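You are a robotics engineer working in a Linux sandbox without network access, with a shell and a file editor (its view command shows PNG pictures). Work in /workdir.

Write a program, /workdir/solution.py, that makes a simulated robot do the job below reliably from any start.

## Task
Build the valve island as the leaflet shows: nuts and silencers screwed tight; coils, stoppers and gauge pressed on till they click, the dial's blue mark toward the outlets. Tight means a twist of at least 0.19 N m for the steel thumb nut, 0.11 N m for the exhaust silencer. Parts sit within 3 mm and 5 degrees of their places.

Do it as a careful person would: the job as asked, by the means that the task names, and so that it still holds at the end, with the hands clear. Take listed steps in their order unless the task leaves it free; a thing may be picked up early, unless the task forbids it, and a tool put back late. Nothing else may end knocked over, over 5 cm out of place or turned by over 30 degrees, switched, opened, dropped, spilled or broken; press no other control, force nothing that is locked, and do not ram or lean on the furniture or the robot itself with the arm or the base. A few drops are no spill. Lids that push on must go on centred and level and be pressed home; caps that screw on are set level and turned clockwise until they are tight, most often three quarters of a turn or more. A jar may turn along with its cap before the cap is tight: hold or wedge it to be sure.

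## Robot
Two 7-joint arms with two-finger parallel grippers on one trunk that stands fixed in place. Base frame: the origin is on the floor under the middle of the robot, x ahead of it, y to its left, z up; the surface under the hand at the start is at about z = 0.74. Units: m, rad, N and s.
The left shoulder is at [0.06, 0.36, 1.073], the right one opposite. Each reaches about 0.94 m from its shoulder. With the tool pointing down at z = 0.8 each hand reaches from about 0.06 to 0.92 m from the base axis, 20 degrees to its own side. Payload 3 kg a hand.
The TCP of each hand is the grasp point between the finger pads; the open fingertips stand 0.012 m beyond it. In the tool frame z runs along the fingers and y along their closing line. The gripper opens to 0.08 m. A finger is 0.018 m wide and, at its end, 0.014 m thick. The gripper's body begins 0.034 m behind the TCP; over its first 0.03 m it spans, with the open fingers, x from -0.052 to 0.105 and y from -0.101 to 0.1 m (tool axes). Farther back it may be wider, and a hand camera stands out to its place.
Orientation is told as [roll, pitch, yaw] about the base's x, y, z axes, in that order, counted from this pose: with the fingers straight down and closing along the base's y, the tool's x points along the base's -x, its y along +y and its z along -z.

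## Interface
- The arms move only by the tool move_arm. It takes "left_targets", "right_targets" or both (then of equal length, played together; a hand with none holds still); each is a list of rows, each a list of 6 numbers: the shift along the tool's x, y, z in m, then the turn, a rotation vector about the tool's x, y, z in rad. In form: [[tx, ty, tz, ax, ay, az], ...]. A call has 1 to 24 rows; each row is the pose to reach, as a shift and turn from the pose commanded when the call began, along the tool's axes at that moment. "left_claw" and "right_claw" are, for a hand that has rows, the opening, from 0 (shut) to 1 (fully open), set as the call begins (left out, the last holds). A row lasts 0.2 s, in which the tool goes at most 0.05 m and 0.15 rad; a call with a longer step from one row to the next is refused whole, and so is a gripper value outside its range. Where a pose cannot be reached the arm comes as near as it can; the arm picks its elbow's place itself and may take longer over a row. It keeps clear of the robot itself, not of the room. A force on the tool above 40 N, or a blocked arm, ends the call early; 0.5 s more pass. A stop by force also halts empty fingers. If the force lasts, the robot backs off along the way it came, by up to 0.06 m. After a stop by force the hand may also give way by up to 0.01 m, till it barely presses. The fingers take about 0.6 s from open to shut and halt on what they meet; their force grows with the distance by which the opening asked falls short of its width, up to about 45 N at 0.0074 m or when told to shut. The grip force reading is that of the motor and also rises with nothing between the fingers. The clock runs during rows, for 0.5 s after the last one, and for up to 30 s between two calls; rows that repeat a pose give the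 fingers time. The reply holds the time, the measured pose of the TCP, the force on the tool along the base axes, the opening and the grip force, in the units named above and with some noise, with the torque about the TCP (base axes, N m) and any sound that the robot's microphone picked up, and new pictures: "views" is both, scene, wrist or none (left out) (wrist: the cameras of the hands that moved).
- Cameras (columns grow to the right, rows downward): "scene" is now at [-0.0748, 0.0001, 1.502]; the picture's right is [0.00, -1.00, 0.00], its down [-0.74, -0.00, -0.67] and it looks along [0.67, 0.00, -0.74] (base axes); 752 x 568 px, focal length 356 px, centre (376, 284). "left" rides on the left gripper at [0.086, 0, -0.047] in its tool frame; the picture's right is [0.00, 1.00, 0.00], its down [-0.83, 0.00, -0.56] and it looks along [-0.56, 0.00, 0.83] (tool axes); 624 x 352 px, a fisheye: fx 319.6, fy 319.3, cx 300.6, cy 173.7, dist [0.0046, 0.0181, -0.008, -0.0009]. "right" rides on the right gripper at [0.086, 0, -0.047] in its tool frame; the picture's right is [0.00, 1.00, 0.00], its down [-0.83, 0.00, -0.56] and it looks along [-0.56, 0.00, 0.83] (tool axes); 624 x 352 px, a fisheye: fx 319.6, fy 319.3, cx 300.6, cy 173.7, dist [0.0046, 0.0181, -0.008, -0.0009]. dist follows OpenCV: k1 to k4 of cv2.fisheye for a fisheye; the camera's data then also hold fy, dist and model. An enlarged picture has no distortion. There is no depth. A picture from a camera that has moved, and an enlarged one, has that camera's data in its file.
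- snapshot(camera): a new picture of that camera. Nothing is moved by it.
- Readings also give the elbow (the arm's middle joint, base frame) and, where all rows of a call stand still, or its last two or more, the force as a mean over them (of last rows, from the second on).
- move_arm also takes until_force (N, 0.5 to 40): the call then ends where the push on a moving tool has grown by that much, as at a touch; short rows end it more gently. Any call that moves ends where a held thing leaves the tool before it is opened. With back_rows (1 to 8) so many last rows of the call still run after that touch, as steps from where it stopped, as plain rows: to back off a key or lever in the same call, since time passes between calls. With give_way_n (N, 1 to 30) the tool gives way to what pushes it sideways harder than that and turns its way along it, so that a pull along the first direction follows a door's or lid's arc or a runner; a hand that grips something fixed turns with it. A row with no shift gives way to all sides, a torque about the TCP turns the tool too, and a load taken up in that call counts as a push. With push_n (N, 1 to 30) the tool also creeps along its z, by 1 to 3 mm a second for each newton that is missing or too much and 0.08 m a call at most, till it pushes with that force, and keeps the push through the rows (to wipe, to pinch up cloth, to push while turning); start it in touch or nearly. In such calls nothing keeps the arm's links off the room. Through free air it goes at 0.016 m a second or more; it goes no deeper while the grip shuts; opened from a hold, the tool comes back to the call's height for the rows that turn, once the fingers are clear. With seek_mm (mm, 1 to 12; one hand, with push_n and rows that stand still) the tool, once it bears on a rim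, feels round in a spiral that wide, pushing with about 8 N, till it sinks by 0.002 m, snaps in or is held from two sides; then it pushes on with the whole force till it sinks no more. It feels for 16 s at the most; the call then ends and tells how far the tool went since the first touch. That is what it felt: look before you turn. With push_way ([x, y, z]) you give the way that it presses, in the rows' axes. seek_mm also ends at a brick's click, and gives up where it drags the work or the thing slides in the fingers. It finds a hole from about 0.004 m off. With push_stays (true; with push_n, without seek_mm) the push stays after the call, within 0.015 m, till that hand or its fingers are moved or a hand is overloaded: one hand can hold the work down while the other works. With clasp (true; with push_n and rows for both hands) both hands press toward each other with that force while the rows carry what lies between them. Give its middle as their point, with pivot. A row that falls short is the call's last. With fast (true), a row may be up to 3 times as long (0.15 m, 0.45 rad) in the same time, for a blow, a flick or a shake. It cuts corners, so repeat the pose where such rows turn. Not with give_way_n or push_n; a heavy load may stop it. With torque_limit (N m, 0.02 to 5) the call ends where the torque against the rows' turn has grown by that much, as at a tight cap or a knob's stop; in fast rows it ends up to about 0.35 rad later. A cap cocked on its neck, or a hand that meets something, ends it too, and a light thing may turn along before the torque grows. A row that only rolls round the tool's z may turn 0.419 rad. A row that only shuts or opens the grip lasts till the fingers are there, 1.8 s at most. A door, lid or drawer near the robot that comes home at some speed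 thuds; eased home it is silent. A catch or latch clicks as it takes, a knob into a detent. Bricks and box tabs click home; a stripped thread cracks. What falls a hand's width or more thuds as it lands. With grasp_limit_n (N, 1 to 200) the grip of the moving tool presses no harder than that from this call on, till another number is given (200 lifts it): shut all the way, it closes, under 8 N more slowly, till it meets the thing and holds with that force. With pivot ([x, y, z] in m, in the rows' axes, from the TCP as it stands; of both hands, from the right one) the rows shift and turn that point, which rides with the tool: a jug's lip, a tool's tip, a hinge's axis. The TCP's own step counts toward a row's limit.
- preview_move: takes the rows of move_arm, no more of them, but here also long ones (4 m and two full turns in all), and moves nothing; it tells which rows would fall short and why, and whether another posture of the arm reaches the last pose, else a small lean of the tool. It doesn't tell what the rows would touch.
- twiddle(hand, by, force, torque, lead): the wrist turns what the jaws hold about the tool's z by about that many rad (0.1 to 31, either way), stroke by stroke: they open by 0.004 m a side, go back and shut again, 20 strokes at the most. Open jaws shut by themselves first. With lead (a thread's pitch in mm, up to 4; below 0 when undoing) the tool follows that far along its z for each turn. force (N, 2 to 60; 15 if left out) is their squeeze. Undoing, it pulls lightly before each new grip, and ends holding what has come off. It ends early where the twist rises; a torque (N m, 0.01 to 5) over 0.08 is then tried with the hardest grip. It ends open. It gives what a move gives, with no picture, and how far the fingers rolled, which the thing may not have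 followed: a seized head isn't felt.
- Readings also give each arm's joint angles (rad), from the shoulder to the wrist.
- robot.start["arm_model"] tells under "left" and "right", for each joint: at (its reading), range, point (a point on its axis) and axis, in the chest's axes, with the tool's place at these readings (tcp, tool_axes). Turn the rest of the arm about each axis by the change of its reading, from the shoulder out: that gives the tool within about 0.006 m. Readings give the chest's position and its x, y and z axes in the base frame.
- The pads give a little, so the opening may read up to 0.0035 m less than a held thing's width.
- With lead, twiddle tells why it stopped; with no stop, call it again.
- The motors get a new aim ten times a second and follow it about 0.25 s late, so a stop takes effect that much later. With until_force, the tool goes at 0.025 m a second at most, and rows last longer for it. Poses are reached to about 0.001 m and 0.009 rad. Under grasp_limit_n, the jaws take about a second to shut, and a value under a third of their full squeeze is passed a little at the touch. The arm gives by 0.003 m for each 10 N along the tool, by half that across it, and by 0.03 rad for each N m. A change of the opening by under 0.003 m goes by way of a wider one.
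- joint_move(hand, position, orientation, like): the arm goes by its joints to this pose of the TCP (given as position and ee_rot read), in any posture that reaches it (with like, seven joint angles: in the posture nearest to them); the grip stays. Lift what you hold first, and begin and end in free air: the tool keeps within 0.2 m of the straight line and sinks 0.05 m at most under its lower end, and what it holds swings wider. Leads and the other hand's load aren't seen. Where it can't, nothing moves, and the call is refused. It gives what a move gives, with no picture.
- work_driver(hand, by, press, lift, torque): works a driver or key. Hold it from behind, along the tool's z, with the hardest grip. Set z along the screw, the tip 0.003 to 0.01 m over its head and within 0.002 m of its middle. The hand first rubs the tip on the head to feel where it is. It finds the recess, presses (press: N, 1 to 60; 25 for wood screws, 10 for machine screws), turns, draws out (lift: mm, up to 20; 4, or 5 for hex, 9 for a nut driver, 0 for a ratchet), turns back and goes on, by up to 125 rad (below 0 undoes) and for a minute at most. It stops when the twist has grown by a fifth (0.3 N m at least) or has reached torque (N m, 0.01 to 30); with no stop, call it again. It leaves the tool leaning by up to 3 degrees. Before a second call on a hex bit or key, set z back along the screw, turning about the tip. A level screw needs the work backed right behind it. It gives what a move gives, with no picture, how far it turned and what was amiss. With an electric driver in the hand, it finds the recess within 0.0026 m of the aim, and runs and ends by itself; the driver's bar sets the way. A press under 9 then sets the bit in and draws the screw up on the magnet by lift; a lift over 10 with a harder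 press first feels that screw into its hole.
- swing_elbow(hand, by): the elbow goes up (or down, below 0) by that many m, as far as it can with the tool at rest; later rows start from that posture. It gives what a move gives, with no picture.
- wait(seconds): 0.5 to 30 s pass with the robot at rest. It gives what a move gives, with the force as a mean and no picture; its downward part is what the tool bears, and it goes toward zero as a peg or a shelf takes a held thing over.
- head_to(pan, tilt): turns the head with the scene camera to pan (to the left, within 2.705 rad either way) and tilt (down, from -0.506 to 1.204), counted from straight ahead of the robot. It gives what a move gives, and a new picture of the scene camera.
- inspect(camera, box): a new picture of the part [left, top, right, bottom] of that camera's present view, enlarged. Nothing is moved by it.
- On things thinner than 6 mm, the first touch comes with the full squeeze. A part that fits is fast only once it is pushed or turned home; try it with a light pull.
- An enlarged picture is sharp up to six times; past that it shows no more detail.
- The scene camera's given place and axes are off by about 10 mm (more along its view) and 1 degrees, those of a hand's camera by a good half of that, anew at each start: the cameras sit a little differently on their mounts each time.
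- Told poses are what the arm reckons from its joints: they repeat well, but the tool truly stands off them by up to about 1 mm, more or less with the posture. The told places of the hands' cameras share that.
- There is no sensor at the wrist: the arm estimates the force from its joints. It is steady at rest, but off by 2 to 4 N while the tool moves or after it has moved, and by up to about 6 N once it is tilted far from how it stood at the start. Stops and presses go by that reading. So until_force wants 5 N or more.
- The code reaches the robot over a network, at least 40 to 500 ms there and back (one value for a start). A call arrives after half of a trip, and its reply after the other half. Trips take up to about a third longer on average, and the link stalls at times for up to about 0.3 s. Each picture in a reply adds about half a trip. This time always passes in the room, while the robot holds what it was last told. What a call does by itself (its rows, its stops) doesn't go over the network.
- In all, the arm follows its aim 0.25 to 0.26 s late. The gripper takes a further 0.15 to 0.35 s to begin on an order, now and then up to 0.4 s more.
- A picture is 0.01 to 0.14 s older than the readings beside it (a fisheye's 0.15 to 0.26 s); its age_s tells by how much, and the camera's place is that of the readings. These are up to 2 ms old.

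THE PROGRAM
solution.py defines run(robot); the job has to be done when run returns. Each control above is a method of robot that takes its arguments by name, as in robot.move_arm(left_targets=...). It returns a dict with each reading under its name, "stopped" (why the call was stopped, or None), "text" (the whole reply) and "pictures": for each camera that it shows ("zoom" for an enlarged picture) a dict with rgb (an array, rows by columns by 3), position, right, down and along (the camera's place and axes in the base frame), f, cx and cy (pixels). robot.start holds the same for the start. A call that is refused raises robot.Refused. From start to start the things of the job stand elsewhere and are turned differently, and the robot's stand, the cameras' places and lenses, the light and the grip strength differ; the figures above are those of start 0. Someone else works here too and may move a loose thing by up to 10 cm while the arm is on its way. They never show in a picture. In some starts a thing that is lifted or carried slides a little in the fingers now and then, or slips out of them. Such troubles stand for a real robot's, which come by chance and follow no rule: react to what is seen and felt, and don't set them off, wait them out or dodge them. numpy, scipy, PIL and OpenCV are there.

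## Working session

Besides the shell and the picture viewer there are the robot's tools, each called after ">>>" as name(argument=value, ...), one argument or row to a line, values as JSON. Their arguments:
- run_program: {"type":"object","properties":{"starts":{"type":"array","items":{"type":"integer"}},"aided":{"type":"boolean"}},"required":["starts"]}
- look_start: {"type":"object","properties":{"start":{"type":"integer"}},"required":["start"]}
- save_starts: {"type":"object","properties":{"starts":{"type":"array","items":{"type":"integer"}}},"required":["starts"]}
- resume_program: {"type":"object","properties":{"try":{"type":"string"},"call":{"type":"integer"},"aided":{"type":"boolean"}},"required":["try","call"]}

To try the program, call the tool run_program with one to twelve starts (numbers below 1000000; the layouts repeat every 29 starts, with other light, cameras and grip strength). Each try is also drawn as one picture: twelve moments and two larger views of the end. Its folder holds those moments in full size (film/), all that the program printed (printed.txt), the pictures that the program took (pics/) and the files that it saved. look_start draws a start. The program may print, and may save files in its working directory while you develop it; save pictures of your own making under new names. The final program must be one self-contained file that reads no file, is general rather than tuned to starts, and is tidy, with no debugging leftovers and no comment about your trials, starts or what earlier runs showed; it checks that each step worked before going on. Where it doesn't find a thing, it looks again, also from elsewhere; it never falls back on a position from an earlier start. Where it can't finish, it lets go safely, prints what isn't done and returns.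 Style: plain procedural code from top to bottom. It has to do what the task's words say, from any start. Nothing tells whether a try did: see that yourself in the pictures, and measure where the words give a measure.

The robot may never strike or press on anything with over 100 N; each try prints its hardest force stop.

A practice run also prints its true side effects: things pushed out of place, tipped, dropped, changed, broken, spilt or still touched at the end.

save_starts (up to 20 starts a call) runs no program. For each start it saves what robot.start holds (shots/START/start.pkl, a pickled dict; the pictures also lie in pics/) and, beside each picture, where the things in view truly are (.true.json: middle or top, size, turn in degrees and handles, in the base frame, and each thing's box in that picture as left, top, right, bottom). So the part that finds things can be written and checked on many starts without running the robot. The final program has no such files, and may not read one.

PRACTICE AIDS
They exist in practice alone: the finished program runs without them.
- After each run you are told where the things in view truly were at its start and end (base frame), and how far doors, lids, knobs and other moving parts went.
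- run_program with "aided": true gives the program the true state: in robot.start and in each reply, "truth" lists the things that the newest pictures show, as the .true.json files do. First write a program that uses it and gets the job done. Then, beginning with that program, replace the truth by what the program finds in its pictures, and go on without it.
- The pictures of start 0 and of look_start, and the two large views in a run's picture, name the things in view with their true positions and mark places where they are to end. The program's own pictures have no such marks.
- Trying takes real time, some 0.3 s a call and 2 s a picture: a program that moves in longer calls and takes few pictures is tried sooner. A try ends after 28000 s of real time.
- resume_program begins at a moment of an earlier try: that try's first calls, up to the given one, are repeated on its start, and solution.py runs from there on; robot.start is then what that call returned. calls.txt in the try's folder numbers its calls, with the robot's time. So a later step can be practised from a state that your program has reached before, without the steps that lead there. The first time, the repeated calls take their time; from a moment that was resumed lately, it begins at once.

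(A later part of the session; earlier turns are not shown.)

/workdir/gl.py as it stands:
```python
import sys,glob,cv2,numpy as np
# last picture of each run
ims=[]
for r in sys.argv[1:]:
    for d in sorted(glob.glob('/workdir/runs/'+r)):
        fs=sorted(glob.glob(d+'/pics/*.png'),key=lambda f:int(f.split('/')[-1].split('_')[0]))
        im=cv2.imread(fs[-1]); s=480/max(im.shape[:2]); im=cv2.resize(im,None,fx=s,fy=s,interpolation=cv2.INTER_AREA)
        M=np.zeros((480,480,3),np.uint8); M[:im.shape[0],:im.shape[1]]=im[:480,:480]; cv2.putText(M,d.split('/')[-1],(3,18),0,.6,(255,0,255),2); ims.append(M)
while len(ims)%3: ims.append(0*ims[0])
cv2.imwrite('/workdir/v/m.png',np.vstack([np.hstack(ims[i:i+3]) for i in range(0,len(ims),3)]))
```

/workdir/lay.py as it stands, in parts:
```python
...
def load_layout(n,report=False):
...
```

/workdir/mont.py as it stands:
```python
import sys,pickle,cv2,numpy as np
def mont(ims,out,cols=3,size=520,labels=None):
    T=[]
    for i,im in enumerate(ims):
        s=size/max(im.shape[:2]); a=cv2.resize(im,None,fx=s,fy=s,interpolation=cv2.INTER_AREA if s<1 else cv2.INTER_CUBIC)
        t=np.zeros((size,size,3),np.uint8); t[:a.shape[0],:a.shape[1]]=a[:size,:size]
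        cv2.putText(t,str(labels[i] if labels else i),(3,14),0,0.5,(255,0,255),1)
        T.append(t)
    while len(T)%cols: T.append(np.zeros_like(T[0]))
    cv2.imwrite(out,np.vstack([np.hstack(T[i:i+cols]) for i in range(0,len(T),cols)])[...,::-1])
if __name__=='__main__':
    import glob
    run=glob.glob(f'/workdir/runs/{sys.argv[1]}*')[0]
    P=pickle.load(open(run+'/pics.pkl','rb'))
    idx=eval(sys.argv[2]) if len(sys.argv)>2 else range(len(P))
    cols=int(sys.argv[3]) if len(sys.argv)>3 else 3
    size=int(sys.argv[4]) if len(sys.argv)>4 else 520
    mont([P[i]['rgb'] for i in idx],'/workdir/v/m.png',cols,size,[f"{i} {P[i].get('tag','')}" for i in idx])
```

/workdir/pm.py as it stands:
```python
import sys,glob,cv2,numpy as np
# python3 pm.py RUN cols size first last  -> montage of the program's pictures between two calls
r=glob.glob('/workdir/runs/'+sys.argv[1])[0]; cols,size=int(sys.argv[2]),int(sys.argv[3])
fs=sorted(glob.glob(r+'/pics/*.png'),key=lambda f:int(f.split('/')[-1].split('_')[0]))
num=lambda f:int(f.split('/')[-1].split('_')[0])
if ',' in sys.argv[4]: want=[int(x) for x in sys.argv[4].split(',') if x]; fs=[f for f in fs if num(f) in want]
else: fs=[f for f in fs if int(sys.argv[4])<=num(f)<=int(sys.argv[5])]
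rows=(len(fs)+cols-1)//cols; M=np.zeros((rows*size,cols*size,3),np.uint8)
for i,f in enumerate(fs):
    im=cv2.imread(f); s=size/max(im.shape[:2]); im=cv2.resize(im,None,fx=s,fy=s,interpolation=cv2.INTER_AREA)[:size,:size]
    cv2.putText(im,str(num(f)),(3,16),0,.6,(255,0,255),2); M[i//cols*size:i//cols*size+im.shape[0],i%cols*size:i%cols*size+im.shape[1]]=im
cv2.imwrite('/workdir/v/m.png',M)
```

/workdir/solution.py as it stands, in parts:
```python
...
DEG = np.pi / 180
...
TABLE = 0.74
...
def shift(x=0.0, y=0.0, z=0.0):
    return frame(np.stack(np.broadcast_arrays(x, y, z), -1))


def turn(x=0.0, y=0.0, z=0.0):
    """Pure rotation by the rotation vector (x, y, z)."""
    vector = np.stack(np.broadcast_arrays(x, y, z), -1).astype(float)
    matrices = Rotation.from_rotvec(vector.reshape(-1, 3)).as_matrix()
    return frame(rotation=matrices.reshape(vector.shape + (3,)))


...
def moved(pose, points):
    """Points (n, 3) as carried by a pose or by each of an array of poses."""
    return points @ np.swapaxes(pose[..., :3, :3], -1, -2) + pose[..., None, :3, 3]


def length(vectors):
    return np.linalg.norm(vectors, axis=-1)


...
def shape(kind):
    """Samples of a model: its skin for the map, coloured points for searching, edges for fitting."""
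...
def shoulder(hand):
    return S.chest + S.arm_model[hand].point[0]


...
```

>>> run_program(
  starts=[200,201,202,203,204,205],
)

```text
start 200: the program ran to its end; ended at 1437 s after 644 calls; force stops 0; side effects: none; picture: runs/028_start200/film.png
truly, at the start (base frame, m): valve manifold middle [0.673, 0.037, 0.778], turned -164.0 degrees; solenoid valve middle [0.747, 0.467, 0.763], turned 119.0 degrees; solenoid valve middle [0.709, 0.379, 0.771], turned 175.0 degrees; solenoid valve middle [0.913, 0.281, 0.763], turned 117.0 degrees; solenoid valve middle [0.561, 0.395, 0.771], turned -143.0 degrees; clamp bar middle [0.538, 0.212, 0.752], turned 157.0 degrees; valve coil middle [0.722, 0.264, 0.76], turned 114.0 degrees; valve coil middle [0.855, 0.318, 0.752], turned -92.0 degrees; valve coil middle [0.678, 0.444, 0.752], turned 60.0 degrees; valve coil middle [0.776, -0.096, 0.752], turned 154.0 degrees; steel thumb nut middle [0.466, -0.166, 0.752], turned -90.0 degrees; exhaust silencer middle [0.78, -0.264, 0.768], turned -145.0 degrees; blanking stopper middle [0.634, -0.086, 0.753], turned 79.0 degrees; steel thumb nut middle [0.447, -0.109, 0.752], turned -117.0 degrees; exhaust silencer middle [0.767, -0.141, 0.76], turned -31.0 degrees; blanking stopper middle [0.539, -0.355, 0.761], turned -140.0 degrees
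truly, at the end (base frame, m): valve manifold middle [0.67, 0.038, 0.778], turned -164.0 degrees; solenoid valve middle [0.659, 0.002, 0.789], turned -164.0 degrees; solenoid valve middle [0.698, 0.012, 0.789], turned -165.0 degrees; solenoid valve middle [0.621, -0.009, 0.789], turned -164.0 degrees; solenoid valve middle [0.736, 0.023, 0.789], turned -164.0 degrees; clamp bar middle [0.675, 0.02, 0.8], turned -164.0 degrees; valve coil middle [0.74, 0.01, 0.809], turned 154.0 degrees; valve coil middle [0.625, -0.022, 0.809], turned -4.0 degrees; valve coil middle [0.701, -0.001, 0.809], turned -55.0 degrees; valve coil middle [0.663, -0.011, 0.809], turned 165.0 degrees; steel thumb nut middle [0.576, -0.007, 0.816], turned -162.0 degrees; exhaust silencer middle [0.752, 0.097, 0.777], turned -17.0 degrees; blanking stopper middle [0.614, 0.058, 0.769], turned -84.0 degrees; steel thumb nut middle [0.773, 0.048, 0.817], turned -93.0 degrees; exhaust silencer middle [0.569, 0.045, 0.777], turned 8.0 degrees; blanking stopper middle [0.707, 0.084, 0.769], turned -101.0 degrees
The valve island is built.

start 201: the program ran to its end; ended at 1450 s after 675 calls; force stops 0; side effects: none; picture: runs/028_start201/film.png
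truly, at the start (base frame, m): valve manifold middle [0.678, 0.0, 0.778], turned -90.0 degrees; solenoid valve middle [0.943, 0.35, 0.763], turned -164.0 degrees; solenoid valve middle [0.862, 0.427, 0.763], turned 38.0 degrees; solenoid valve middle [0.688, 0.204, 0.771], turned 161.0 degrees; solenoid valve middle [0.793, -0.015, 0.763], turned 89.0 degrees; clamp bar middle [0.566, 0.391, 0.752], turned 98.0 degrees; valve coil middle [0.747, 0.333, 0.76], turned 149.0 degrees; valve coil middle [0.548, 0.013, 0.752], turned 19.0 degrees; valve coil middle [0.483, 0.119, 0.752], turned -110.0 degrees; valve coil middle [0.78, 0.215, 0.76], turned -28.0 degrees; steel thumb nut middle [0.804, -0.091, 0.752], turned 21.0 degrees; exhaust silencer middle [0.499, -0.235, 0.76], turned 107.0 degrees; blanking stopper middle [0.806, -0.45, 0.753], turned -94.0 degrees; steel thumb nut middle [0.629, -0.401, 0.76], turned -115.0 degrees; exhaust silencer middle [0.737, -0.176, 0.768], turned 163.0 degrees; blanking stopper middle [0.605, -0.352, 0.761], turned -123.0 degrees
truly, at the end (base frame, m): valve manifold middle [0.675, 0.0, 0.778], turned -89.0 degrees; solenoid valve middle [0.707, -0.06, 0.789], turned -89.0 degrees; solenoid valve middle [0.706, 0.02, 0.789], turned -89.0 degrees; solenoid valve middle [0.706, 0.06, 0.789], turned -89.0 degrees; solenoid valve middle [0.707, -0.02, 0.789], turned -89.0 degrees; clamp bar middle [0.693, 0.0, 0.8], turned 91.0 degrees; valve coil middle [0.72, 0.02, 0.809], turned -90.0 degrees; valve coil middle [0.721, -0.06, 0.809], turned 18.0 degrees; valve coil middle [0.72, 0.06, 0.809], turned 79.0 degrees; valve coil middle [0.721, -0.02, 0.809], turned 33.0 degrees; steel thumb nut middle [0.694, -0.102,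 0.816], turned 35.0 degrees; exhaust silencer middle [0.642, -0.096, 0.777], turned -114.0 degrees; blanking stopper middle [0.64, 0.047, 0.769], turned -162.0 degrees; steel thumb nut middle [0.691, 0.102, 0.816], turned -13.0 degrees; exhaust silencer middle [0.639, 0.094, 0.777], turned -28.0 degrees; blanking stopper middle [0.641, -0.049, 0.769], turned 111.0 degrees
Trouble: the valve is not where it was a moment ago.
The valve island is built.

start 202: the program ran to its end; ended at 1577 s after 617 calls; force stops 0; side effects: none; picture: runs/028_start202/film.png
truly, at the start (base frame, m): valve manifold middle [0.671, -0.098, 0.778], turned -83.0 degrees; solenoid valve middle [0.659, 0.142, 0.771], turned -166.0 degrees; solenoid valve middle [0.774, 0.399, 0.763], turned 75.0 degrees; solenoid valve middle [0.807, 0.046, 0.768], turned 177.0 degrees; solenoid valve middle [0.663, 0.389, 0.763], turned 149.0 degrees; clamp bar middle [0.592, 0.185, 0.752], turned -90.0 degrees; valve coil middle [0.79, 0.237, 0.76], turned 156.0 degrees; valve coil middle [0.915, 0.138, 0.752], turned 44.0 degrees; valve coil middle [0.549, 0.033, 0.752], turned -10.0 degrees; valve coil middle [0.555, 0.187, 0.76], turned -10.0 degrees; steel thumb nut middle [0.521, -0.231, 0.752], turned 101.0 degrees; exhaust silencer middle [0.689, -0.485, 0.768], turned 116.0 degrees; blanking stopper middle [0.69, -0.26, 0.753], turned -167.0 degrees; steel thumb nut middle [0.791, -0.388, 0.76], turned -176.0 degrees; exhaust silencer middle [0.58, -0.402, 0.768], turned -152.0 degrees; blanking stopper middle [0.535, -0.146, 0.753], turned 106.0 degrees
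truly, at the end (base frame, m): valve manifold middle [0.669, -0.096, 0.778], turned -84.0 degrees; solenoid valve middle [0.698, -0.074, 0.789], turned -84.0 degrees; solenoid valve middle [0.694, -0.034, 0.789], turned -84.0 degrees; solenoid valve middle [0.707, -0.153, 0.789], turned -84.0 degrees; solenoid valve middle [0.702, -0.113, 0.789], turned -84.0 degrees; clamp bar middle [0.687, -0.095, 0.8], turned -84.0 degrees; valve coil middle [0.716, -0.112, 0.809], turned -153.0 degrees; valve coil middle [0.72, -0.151, 0.809], turned -61.0 degrees; valve coil middle [0.708, -0.032, 0.809], turned 85.0 degrees; valve coil middle [0.712, -0.072, 0.809], turned -91.0 degrees; steel thumb nut middle [0.676, 0.007, 0.817], turned -143.0 degrees; exhaust silencer middle [0.625, -0.005, 0.777], turned -161.0 degrees; blanking stopper middle [0.639, -0.148, 0.769], turned -90.0 degrees; steel thumb nut middle [0.697, -0.196, 0.816], turned 47.0 degrees; exhaust silencer middle [0.644, -0.194, 0.777], turned -23.0 degrees; blanking stopper middle [0.63, -0.052, 0.769], turned 122.0 degrees
Trouble: the valve is not where it was a moment ago.
The valve island is built.

start 203: the program ran to its end; ended at 1544 s after 645 calls; force stops 0; side effects: none; picture: runs/028_start203/film.png
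truly, at the start (base frame, m): valve manifold middle [0.694, 0.027, 0.778], turned -91.0 degrees; solenoid valve middle [0.62, 0.306, 0.771], turned -1.0 degrees; solenoid valve middle [0.541, 0.329, 0.771], turned -11.0 degrees; solenoid valve middle [0.62, 0.362, 0.771], turned -85.0 degrees; solenoid valve middle [0.695, 0.24, 0.771], turned -173.0 degrees; clamp bar middle [0.477, 0.042, 0.744], turned 117.0 degrees; valve coil middle [0.754, 0.201, 0.752], turned 121.0 degrees; valve coil middle [0.744, 0.546, 0.752], turned 166.0 degrees; valve coil middle [0.699, 0.435, 0.76], turned -98.0 degrees; valve coil middle [0.627, 0.45, 0.76], turned 40.0 degrees; steel thumb nut middle [0.676, -0.134, 0.76], turned -58.0 degrees; exhaust silencer middle [0.801, 0.178, 0.76], turned 7.0 degrees; blanking stopper middle [0.658, -0.21, 0.761], turned 6.0 degrees; steel thumb nut middle [0.679, -0.311, 0.76], turned -171.0 degrees; exhaust silencer middle [0.705, -0.417, 0.76], turned 15.0 degrees; blanking stopper middle [0.591, -0.013, 0.753], turned 7.0 degrees
truly, at the end (base frame, m): valve manifold middle [0.694, 0.028, 0.778], turned -91.0 degrees; solenoid valve middle [0.725, 0.008, 0.789], turned -92.0 degrees; solenoid valve middle [0.726, 0.047, 0.789], turned -91.0 degrees; solenoid valve middle [0.727, 0.087, 0.789], turned -91.0 degrees; solenoid valve middle [0.724, -0.033, 0.789], turned -91.0 degrees; clamp bar middle [0.712, 0.027, 0.8], turned 89.0 degrees; valve coil middle [0.74, 0.047, 0.809], turned 34.0 degrees; valve coil middle [0.739, 0.007, 0.809], turned -90.0 degrees; valve coil middle [0.741, 0.087, 0.809], turned -125.0 degrees; valve coil middle [0.738, -0.033, 0.809], turned -139.0 degrees; steel thumb nut middle [0.714, 0.13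, 0.816], turned -68.0 degrees; exhaust silencer middle [0.662, 0.124, 0.777], turned -130.0 degrees; blanking stopper middle [0.658, -0.019, 0.769], turned -33.0 degrees; steel thumb nut middle [0.709, -0.074, 0.816], turned -152.0 degrees; exhaust silencer middle [0.657, -0.066, 0.777], turned 107.0 degrees; blanking stopper middle [0.661, 0.077, 0.769], turned 173.0 degrees
Trouble: as the gauge sits in the fingers, the hand has no room to put it down.
The valve island is built.

start 204: the program ran to its end; ended at 1457 s after 616 calls; force stops 0; side effects: none; picture: runs/028_start204/film.png
truly, at the start (base frame, m): valve manifold middle [0.677, 0.0, 0.778], turned -90.0 degrees; solenoid valve middle [0.699, 0.296, 0.771], turned 179.0 degrees; solenoid valve middle [0.943, 0.301, 0.763], turned 175.0 degrees; solenoid valve middle [0.788, 0.254, 0.771], turned -106.0 degrees; solenoid valve middle [0.736, 0.481, 0.763], turned -162.0 degrees; clamp bar middle [0.525, 0.231, 0.752], turned 107.0 degrees; valve coil middle [0.78, 0.106, 0.752], turned -68.0 degrees; valve coil middle [0.612, 0.213, 0.76], turned 153.0 degrees; valve coil middle [0.669, 0.455, 0.752], turned 142.0 degrees; valve coil middle [0.55, 0.051, 0.752], turned -41.0 degrees; steel thumb nut middle [0.689, -0.255, 0.76], turned 27.0 degrees; exhaust silencer middle [0.495, -0.22, 0.76], turned -168.0 degrees; blanking stopper middle [0.584, -0.033, 0.753], turned 16.0 degrees; steel thumb nut middle [0.49, 0.047, 0.752], turned 64.0 degrees; exhaust silencer middle [0.532, -0.114, 0.76], turned -6.0 degrees; blanking stopper middle [0.818, -0.217, 0.753], turned 114.0 degrees
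truly, at the end (base frame, m): valve manifold middle [0.674, 0.0, 0.778], turned -91.0 degrees; solenoid valve middle [0.706, 0.019, 0.789], turned -91.0 degrees; solenoid valve middle [0.704, -0.061, 0.789], turned -90.0 degrees; solenoid valve middle [0.707, 0.059, 0.789], turned -91.0 degrees; solenoid valve middle [0.705, -0.021, 0.789], turned -91.0 degrees; clamp bar middle [0.692, -0.001, 0.8], turned 89.0 degrees; valve coil middle [0.718, -0.061, 0.809], turned -20.0 degrees; valve coil middle [0.72, 0.019, 0.809], turned -154.0 degrees; valve coil middle [0.721, 0.059, 0.809], turned 74.0 degrees; valve coil middle [0.719, -0.021, 0.809], turned -156.0 degrees; steel thumb nut middle [0.69, -0.102, 0.816], turned 9.0 degrees; exhaust silencer middle [0.638, -0.095, 0.777], turned -120.0 degrees; blanking stopper middle [0.639, -0.048, 0.769], turned -151.0 degrees; steel thumb nut middle [0.693, 0.102, 0.816], turned 179.0 degrees; exhaust silencer middle [0.641, 0.095, 0.777], turned 178.0 degrees; blanking stopper middle [0.64, 0.048, 0.769], turned -75.0 degrees
Trouble: the valve is not where it was a moment ago.
The valve island is built.

start 205: the program ran to its end; ended at 1705 s after 729 calls; force stops 0; side effects: none; picture: runs/028_start205/film.png
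truly, at the start (base frame, m): valve manifold middle [0.72, -0.068, 0.778], turned -92.0 degrees; solenoid valve middle [0.775, 0.227, 0.771], turned -177.0 degrees; solenoid valve middle [0.65, 0.412, 0.763], turned -147.0 degrees; solenoid valve middle [0.596, 0.014, 0.763], turned 149.0 degrees; solenoid valve middle [0.918, 0.399, 0.763], turned 57.0 degrees; clamp bar middle [0.628, 0.156, 0.752], turned 8.0 degrees; valve coil middle [0.803, 0.165, 0.76], turned 103.0 degrees; valve coil middle [0.825, 0.257, 0.76], turned -151.0 degrees; valve coil middle [0.614, 0.081, 0.752], turned -121.0 degrees; valve coil middle [0.876, 0.25, 0.756], turned -124.0 degrees; steel thumb nut middle [0.616, -0.243, 0.76], turned 115.0 degrees; exhaust silencer middle [0.566, -0.183, 0.76], turned 57.0 degrees; blanking stopper middle [0.506, -0.135, 0.753], turned 180.0 degrees; steel thumb nut middle [0.94, -0.435, 0.752], turned 45.0 degrees; exhaust silencer middle [0.828, -0.117, 0.76], turned -145.0 degrees; blanking stopper middle [0.847, -0.391, 0.761], turned 121.0 degrees
truly, at the end (base frame, m): valve manifold middle [0.719, -0.07, 0.778], turned -92.0 degrees; solenoid valve middle [0.75, -0.09, 0.789], turned -92.0 degrees; solenoid valve middle [0.753, -0.011, 0.789], turned -92.0 degrees; solenoid valve middle [0.751, -0.051, 0.789], turned -91.0 degrees; solenoid valve middle [0.749, -0.13, 0.789], turned -92.0 degrees; clamp bar middle [0.737, -0.07, 0.8], turned -92.0 degrees; valve coil middle [0.764, -0.091, 0.809], turned -127.0 degrees; valve coil middle [0.765, -0.051, 0.809], turned -163.0 degrees; valve coil middle [0.767, -0.011, 0.809], turned -173.0 degrees; valve coil middle [0.763, -0.131, 0.809], turned 77.0 degrees; steel thumb nut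 middle [0.74, 0.032, 0.816], turned 73.0 degrees; exhaust silencer middle [0.687, 0.026, 0.777], turned 105.0 degrees; blanking stopper middle [0.686, -0.021, 0.769], turned -162.0 degrees; steel thumb nut middle [0.734, -0.172, 0.816], turned -114.0 degrees; exhaust silencer middle [0.682, -0.164, 0.777], turned 30.0 degrees; blanking stopper middle [0.683, -0.117, 0.769], turned -136.0 degrees
Trouble: the left hand did not arrive.
The valve island is built.
```

```bash
cd /workdir; md5sum solution.py
```

```text
1150834dac920f1ab396aef148e3cea1  solution.py
```

>>> run_program(
  starts=[206,207,208,209],
)

```text
start 206: the program ran to its end; ended at 1359 s after 649 calls; force stops 0; side effects: none; picture: runs/029_start206/film.png
truly, at the start (base frame, m): valve manifold middle [0.502, 0.102, 0.778], turned -106.0 degrees; solenoid valve middle [0.855, 0.567, 0.763], turned -17.0 degrees; solenoid valve middle [0.683, 0.42, 0.771], turned -158.0 degrees; solenoid valve middle [0.741, 0.056, 0.763], turned 141.0 degrees; solenoid valve middle [0.844, 0.394, 0.763], turned 117.0 degrees; clamp bar middle [0.561, 0.451, 0.752], turned -109.0 degrees; valve coil middle [0.648, 0.104, 0.752], turned 36.0 degrees; valve coil middle [0.673, 0.246, 0.752], turned -176.0 degrees; valve coil middle [0.74, 0.324, 0.76], turned -155.0 degrees; valve coil middle [0.664, 0.507, 0.76], turned -127.0 degrees; steel thumb nut middle [0.638, -0.101, 0.76], turned 156.0 degrees; exhaust silencer middle [0.702, -0.055, 0.76], turned 0.0 degrees; blanking stopper middle [0.726, -0.1, 0.761], turned -53.0 degrees; steel thumb nut middle [0.661, -0.254, 0.76], turned 17.0 degrees; exhaust silencer middle [0.902, -0.188, 0.76], turned -164.0 degrees;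 blanking stopper middle [0.553, -0.182, 0.761], turned 158.0 degrees
truly, at the end (base frame, m): valve manifold middle [0.497, 0.102, 0.778], turned -105.0 degrees; solenoid valve middle [0.511, 0.035, 0.789], turned -105.0 degrees; solenoid valve middle [0.544, 0.151, 0.789], turned -105.0 degrees; solenoid valve middle [0.533, 0.113, 0.789], turned -105.0 degrees; solenoid valve middle [0.522, 0.074, 0.789], turned -105.0 degrees; clamp bar middle [0.515, 0.097, 0.8], turned -105.0 degrees; valve coil middle [0.546, 0.109, 0.809], turned 29.0 degrees; valve coil middle [0.525, 0.032, 0.809], turned -6.0 degrees; valve coil middle [0.557, 0.148, 0.809], turned -82.0 degrees; valve coil middle [0.536, 0.071, 0.809], turned 105.0 degrees; steel thumb nut middle [0.541, 0.196, 0.816], turned -32.0 degrees; exhaust silencer middle [0.489, 0.203, 0.777], turned -54.0 degrees; blanking stopper middle [0.451, 0.065, 0.769], turned -8.0 degrees; steel thumb nut middle [0.487, -0.001, 0.816], turned -7.0 degrees; exhaust silencer middle [0.439, 0.019, 0.777], turned 132.0 degrees; blanking stopper middle [0.476, 0.157, 0.769], turned 65.0 degrees
Trouble: the valve has left the fingers.
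The valve island is built.

start 207: the program ran to its end; ended at 1225 s after 620 calls; force stops 0; side effects: none; picture: runs/029_start207/film.png
truly, at the start (base frame, m): valve manifold middle [0.615, 0.005, 0.778], turned 8.0 degrees; solenoid valve middle [0.525, 0.337, 0.77], turned 105.0 degrees; solenoid valve middle [0.532, 0.47, 0.763], turned -4.0 degrees; solenoid valve middle [0.622, 0.3, 0.771], turned -14.0 degrees; solenoid valve middle [0.517, 0.168, 0.768], turned 145.0 degrees; clamp bar middle [0.716, 0.127, 0.744], turned -174.0 degrees; valve coil middle [0.703, 0.263, 0.76], turned 108.0 degrees; valve coil middle [0.772, 0.476, 0.752], turned 8.0 degrees; valve coil middle [0.855, 0.355, 0.752], turned -64.0 degrees; valve coil middle [0.617, 0.388, 0.76], turned -134.0 degrees; steel thumb nut middle [0.576, -0.166, 0.76], turned 85.0 degrees; exhaust silencer middle [0.797, -0.182, 0.768], turned -132.0 degrees; blanking stopper middle [0.796, -0.07, 0.753], turned -67.0 degrees; steel thumb nut middle [0.618, -0.327, 0.76], turned 81.0 degrees; exhaust silencer middle [0.542, -0.227, 0.768], turned 113.0 degrees; blanking stopper middle [0.687, -0.398, 0.761], turned 55.0 degrees
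truly, at the end (base frame, m): valve manifold middle [0.611, 0.002, 0.778], turned 8.0 degrees; solenoid valve middle [0.667, 0.042, 0.789], turned 8.0 degrees; solenoid valve middle [0.548, 0.026, 0.789], turned 7.0 degrees; solenoid valve middle [0.587, 0.031, 0.789], turned 8.0 degrees; solenoid valve middle [0.627, 0.036, 0.789], turned 8.0 degrees; clamp bar middle [0.61, 0.02, 0.8], turned 8.0 degrees; valve coil middle [0.625, 0.05, 0.809], turned -18.0 degrees; valve coil middle [0.546, 0.039, 0.809], turned 15.0 degrees; valve coil middle [0.665, 0.056, 0.809], turned -43.0 degrees; valve coil middle [0.585, 0.044, 0.809], turned -23.0 degrees; steel thumb nut middle [0.508, 0.006, 0.816], turned -102.0 degrees; exhaust silencer middle [0.71, -0.019, 0.777], turned -140.0 degrees; blanking stopper middle [0.664, -0.026, 0.769], turned 75.0 degrees; steel thumb nut middle [0.71, 0.033, 0.816], turned 177.0 degrees; exhaust silencer middle [0.522, -0.044, 0.777], turned -172.0 degrees; blanking stopper middle [0.568, -0.038, 0.769], turned -102.0 degrees
Trouble: the silencer has left the fingers.
Trouble: the stopper has left the fingers.
The valve island is built.

start 208: the program ran to its end; ended at 1418 s after 666 calls; force stops 2, the hardest at 40 N; side effects: none; picture: runs/029_start208/film.png
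truly, at the start (base frame, m): valve manifold middle [0.468, 0.087, 0.778], turned 160.0 degrees; solenoid valve middle [0.789, 0.513, 0.763], turned -100.0 degrees; solenoid valve middle [0.561, 0.552, 0.763], turned -21.0 degrees; solenoid valve middle [0.427, 0.305, 0.763], turned -135.0 degrees; solenoid valve middle [0.788, 0.416, 0.771], turned 135.0 degrees; clamp bar middle [0.578, 0.333, 0.752], turned -106.0 degrees; valve coil middle [0.676, 0.302, 0.76], turned 19.0 degrees; valve coil middle [0.683, 0.589, 0.752], turned 36.0 degrees; valve coil middle [0.778, 0.113, 0.752], turned -120.0 degrees; valve coil middle [0.685, 0.411, 0.76], turned -61.0 degrees; steel thumb nut middle [0.767, 0.171, 0.752], turned 49.0 degrees; exhaust silencer middle [0.743, -0.15, 0.768], turned -136.0 degrees; blanking stopper middle [0.62, -0.356, 0.747], turned 173.0 degrees; steel thumb nut middle [0.77, 0.03, 0.752], turned -73.0 degrees; exhaust silencer middle [0.826, -0.219, 0.76], turned -93.0 degrees; blanking stopper middle [0.811, 0.027, 0.753], turned 76.0 degrees
truly, at the end (base frame, m): valve manifold middle [0.467, 0.088, 0.778], turned 159.0 degrees; solenoid valve middle [0.4, 0.08, 0.789], turned 159.0 degrees; solenoid valve middle [0.511, 0.037, 0.789], turned 159.0 degrees; solenoid valve middle [0.437, 0.066, 0.789], turned 159.0 degrees; solenoid valve middle [0.474, 0.051, 0.789], turned 159.0 degrees; clamp bar middle [0.46, 0.071, 0.8], turned 159.0 degrees; valve coil middle [0.432, 0.052, 0.809], turned -80.0 degrees; valve coil middle [0.506, 0.024, 0.809], turned -43.0 degrees; valve coil middle [0.395, 0.067, 0.809], turned -80.0 degrees; valve coil middle [0.469, 0.038, 0.809], turned -163.0 degrees; steel thumb nut middle [0.555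, 0.034, 0.816], turned 175.0 degrees; exhaust silencer middle [0.568, 0.085, 0.777], turned -142.0 degrees; blanking stopper middle [0.434, 0.137, 0.769], turned 140.0 degrees; steel thumb nut middle [0.365, 0.108, 0.816], turned 8.0 degrees; exhaust silencer middle [0.391, 0.154, 0.777], turned -95.0 degrees; blanking stopper middle [0.524, 0.102, 0.769], turned -8.0 degrees
Trouble: the valve is not where it was a moment ago.
Trouble: the left hand was stopped in a turn (stopped in row 3 (left hand): the force on the tool passed its limit at 40 N (the readings are from after the stop); the commanded pose is now the measured one).
The valve island is built.

start 209: the program ran to its end; ended at 484 s after 138 calls; force stops 0; side effects: none; picture: runs/029_start209/film.png
truly, at the start (base frame, m): valve manifold middle [0.519, -0.097, 0.778], turned -153.0 degrees; solenoid valve middle [0.712, 0.291, 0.771], turned -14.0 degrees; solenoid valve middle [0.703, -0.114, 0.763], turned -85.0 degrees; solenoid valve middle [0.792, 0.085, 0.771], turned 40.0 degrees; solenoid valve middle [0.93, 0.279, 0.763], turned 100.0 degrees; clamp bar middle [0.604, 0.329, 0.751], turned -97.0 degrees; valve coil middle [0.864, 0.225, 0.752], turned 150.0 degrees; valve coil middle [0.785, -0.101, 0.752], turned -179.0 degrees; valve coil middle [0.461, 0.102, 0.752], turned -59.0 degrees; valve coil middle [0.735, -0.035, 0.752], turned 122.0 degrees; steel thumb nut middle [0.542, -0.413, 0.76], turned 112.0 degrees; exhaust silencer middle [0.766, -0.212, 0.76], turned 137.0 degrees; blanking stopper middle [0.708, -0.38, 0.761], turned -88.0 degrees; steel thumb nut middle [0.566, -0.364, 0.76], turned -70.0 degrees; exhaust silencer middle [0.804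, -0.011, 0.76], turned 86.0 degrees; blanking stopper middle [0.753, -0.281, 0.761], turned 111.0 degrees
truly, at the end (base frame, m): valve manifold middle [0.518, -0.096, 0.778], turned -153.0 degrees; solenoid valve middle [0.586, -0.097, 0.789], turned -153.0 degrees; solenoid valve middle [0.551, -0.115, 0.789], turned -153.0 degrees; solenoid valve middle [0.515, -0.134, 0.789], turned -153.0 degrees; solenoid valve middle [0.962, 0.204, 0.763], turned 100.0 degrees; clamp bar middle [0.604, 0.329, 0.751], turned -97.0 degrees; valve coil middle [0.864, 0.225, 0.752], turned 150.0 degrees; valve coil middle [0.785, -0.101, 0.752], turned -179.0 degrees; valve coil middle [0.461, 0.102, 0.752], turned -59.0 degrees; valve coil middle [0.735, -0.035, 0.752], turned 122.0 degrees; steel thumb nut middle [0.542, -0.413, 0.76], turned 112.0 degrees; exhaust silencer middle [0.766, -0.212, 0.76], turned 137.0 degrees; blanking stopper middle [0.708, -0.38, 0.761], turned -88.0 degrees; steel thumb nut middle [0.566, -0.364, 0.76], turned -70.0 degrees; exhaust silencer middle [0.804, -0.011, 0.76], turned 86.0 degrees; blanking stopper middle [0.753, -0.281, 0.761], turned 111.0 degrees
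Trouble: the valve is not where it was a moment ago.
Trouble: no hand finds room to take a valve.
Trouble: no hand finds room to take a valve.
Trouble: no hand finds room to take a valve.
Trouble: no hand finds room to take a valve.
Trouble: no hand finds room to take a valve.
Trouble: no hand finds room to take a valve.
Trouble: no hand finds room to take a valve.
Trouble: no hand finds room to take a valve.
Trouble: no hand finds room to take a valve.
Trouble: no hand finds room to take a valve.
Trouble: no hand finds room to take a valve.
Not done: valve, bar, nut, nut, nut, nut, silencer, silencer, coil, coil, coil, coil, stopper, stopper, gauge
```

```bash
cd /workdir; md5sum solution.py; python3 gl.py '028_start*' 029_start206 029_start207 029_start208 && cp v/m.png v/g.png; grep -n inspect runs/029_start209/calls.txt | tail -42 | head -10 | tr '\n' ';'; ls runs/029_start209/pics | grep png | tail -42 | head -10 | tr '\n' ' '; python3 pm.py 029_start209 4 380 $(ls runs/029_start209/pics | grep png | tail -37 | head -8 | cut -d_ -f1 | tr '\n' ','); python3 - <<'EOF'
import numpy as np
from lay import *
load_layout(6)
P=shift(.962,.204,TABLE)@turn(z=100*DEG); sk=moved(P,shape('valve').skin)
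print('middle',length(np.array([.962,.204,.763])-shoulder('left')),'nearest',length(sk-shoulder('left')).min())
EOF
```

```text
1150834dac920f1ab396aef148e3cea1  solution.py
62:62 171.6 s inspect;68:68 184.6 s inspect;77:77 199.0 s inspect;80:80 208.1 s inspect;82:82 212.0 s inspect;90:90 230.2 s inspect;98:98 243.7 s inspect;100:100 250.5 s inspect;102:102 258.4 s inspect;106:106 267.1 s inspect;078_zoom.png 085_zoom.png 096_zoom.png 099_zoom.png 102_zoom.png 111_zoom.png 120_zoom.png 123_zoom.png 125_zoom.png 130_zoom.png middle 0.9664251859300852 nearest 0.936024433793105
```

View /workdir/v/g.png

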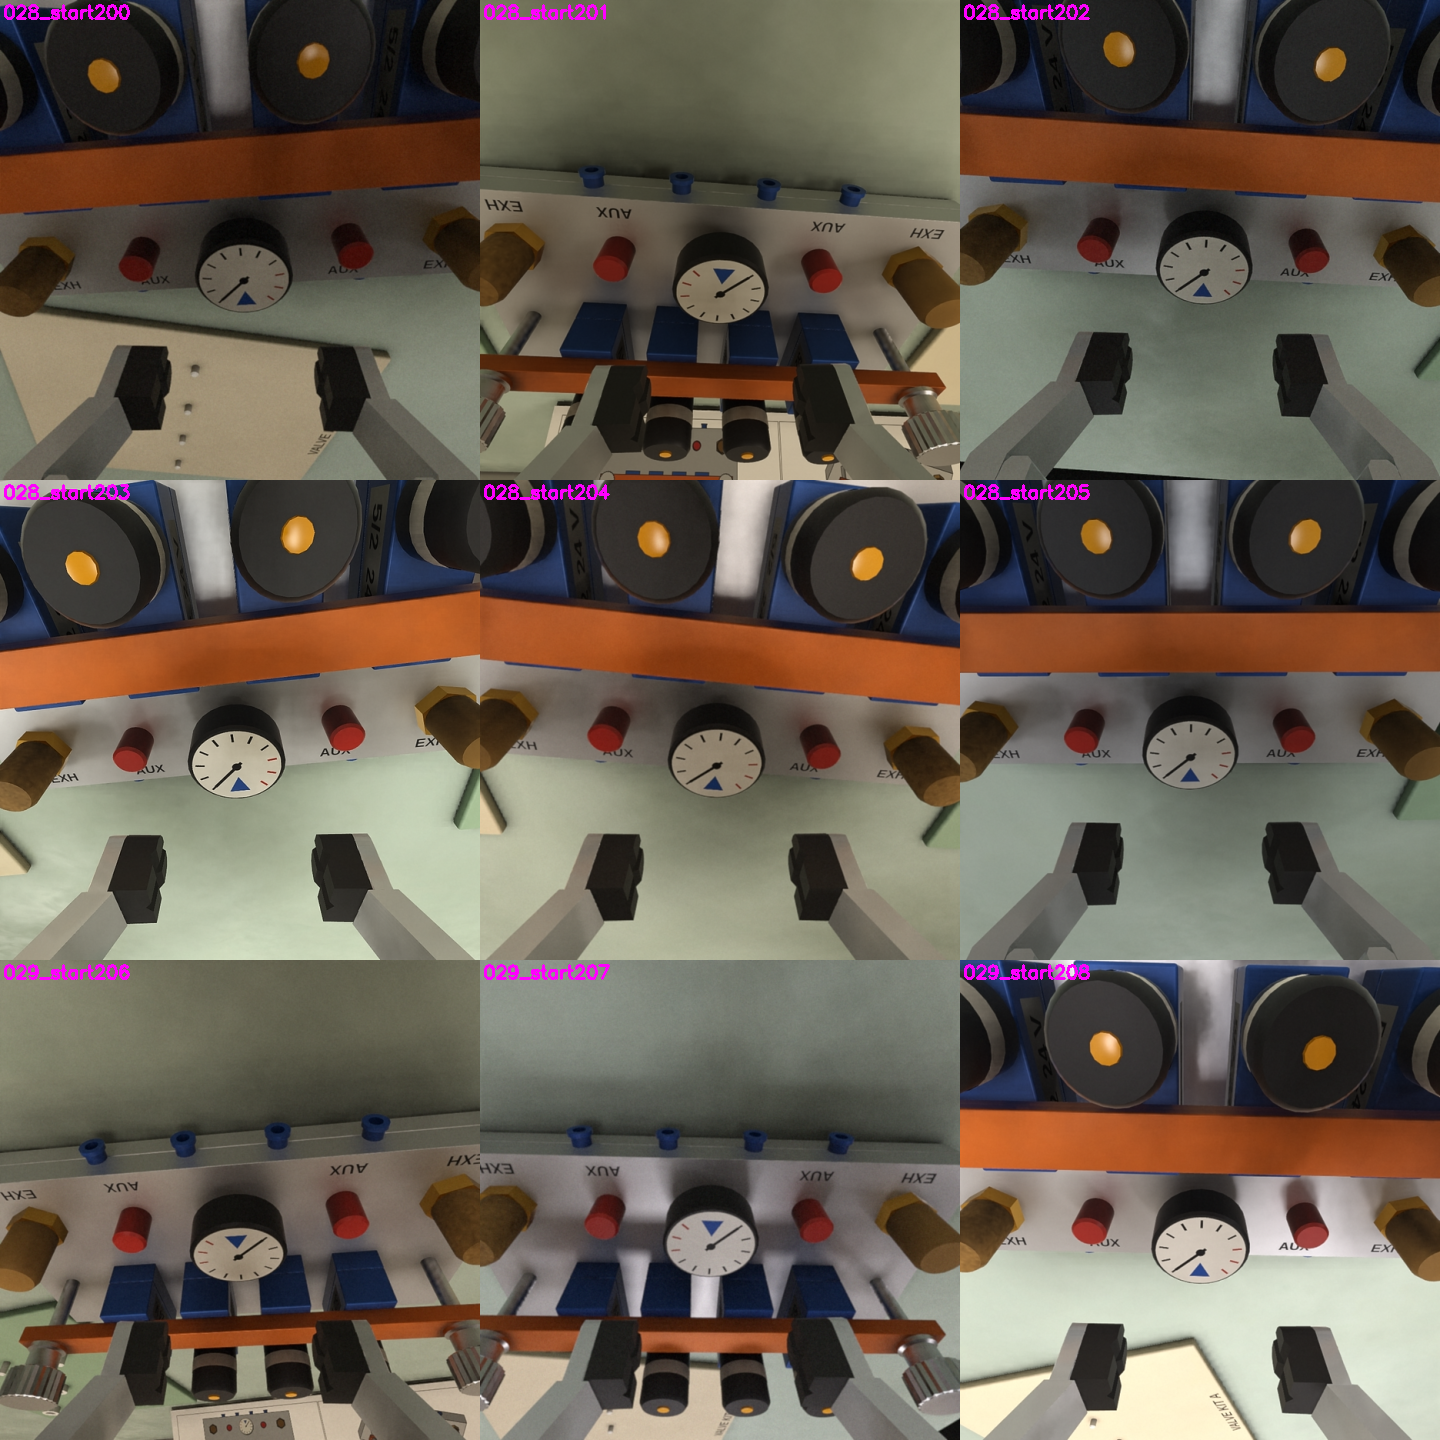

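View /workdir/v/m.png

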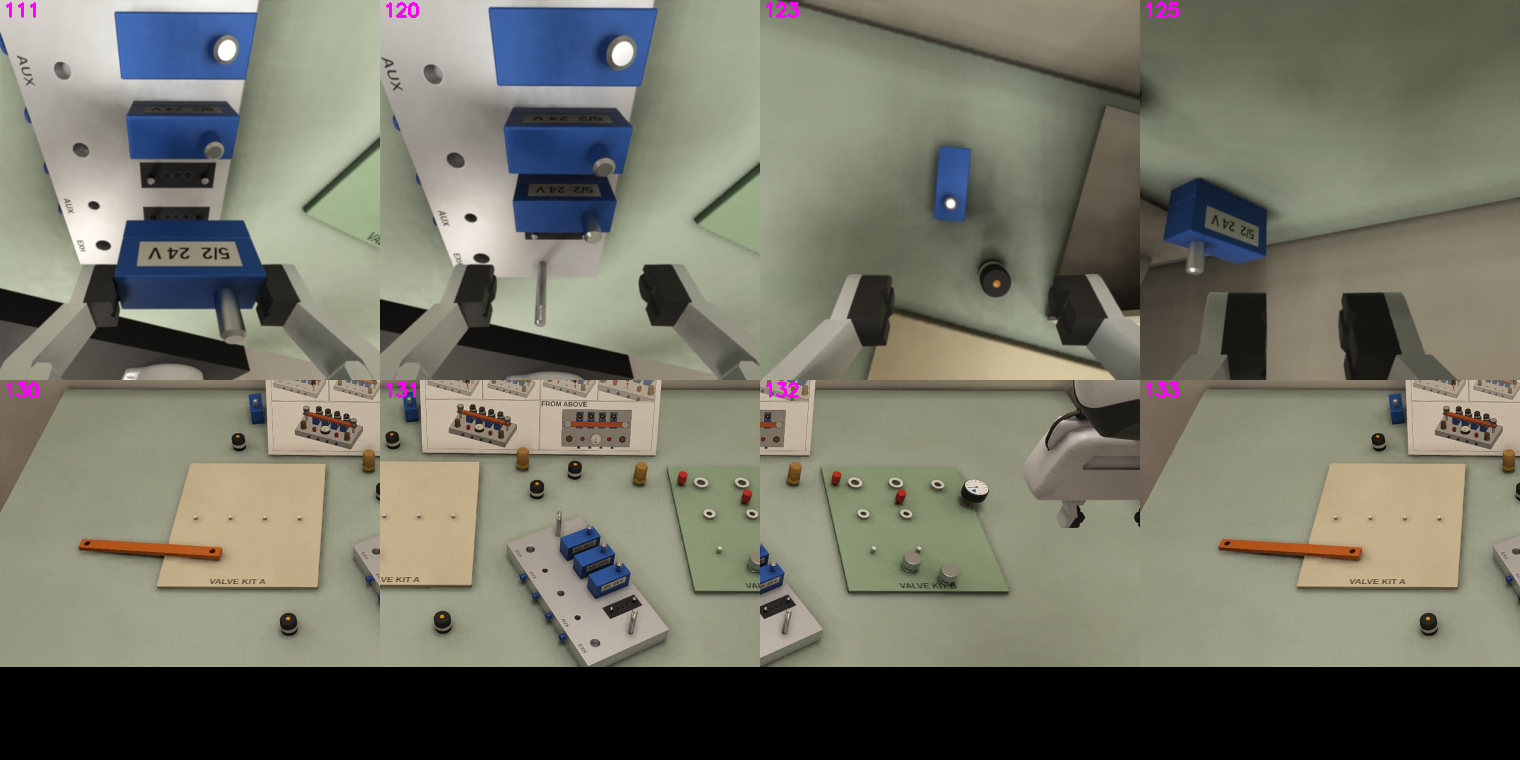

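```bash
cd /workdir && md5sum solution.py /tmp/final_028.py && python3 -m py_compile solution.py && echo compiles && wc -l solution.py
```

```text
1150834dac920f1ab396aef148e3cea1  solution.py
1150834dac920f1ab396aef148e3cea1  /tmp/final_028.py
compiles
2366 solution.py
```

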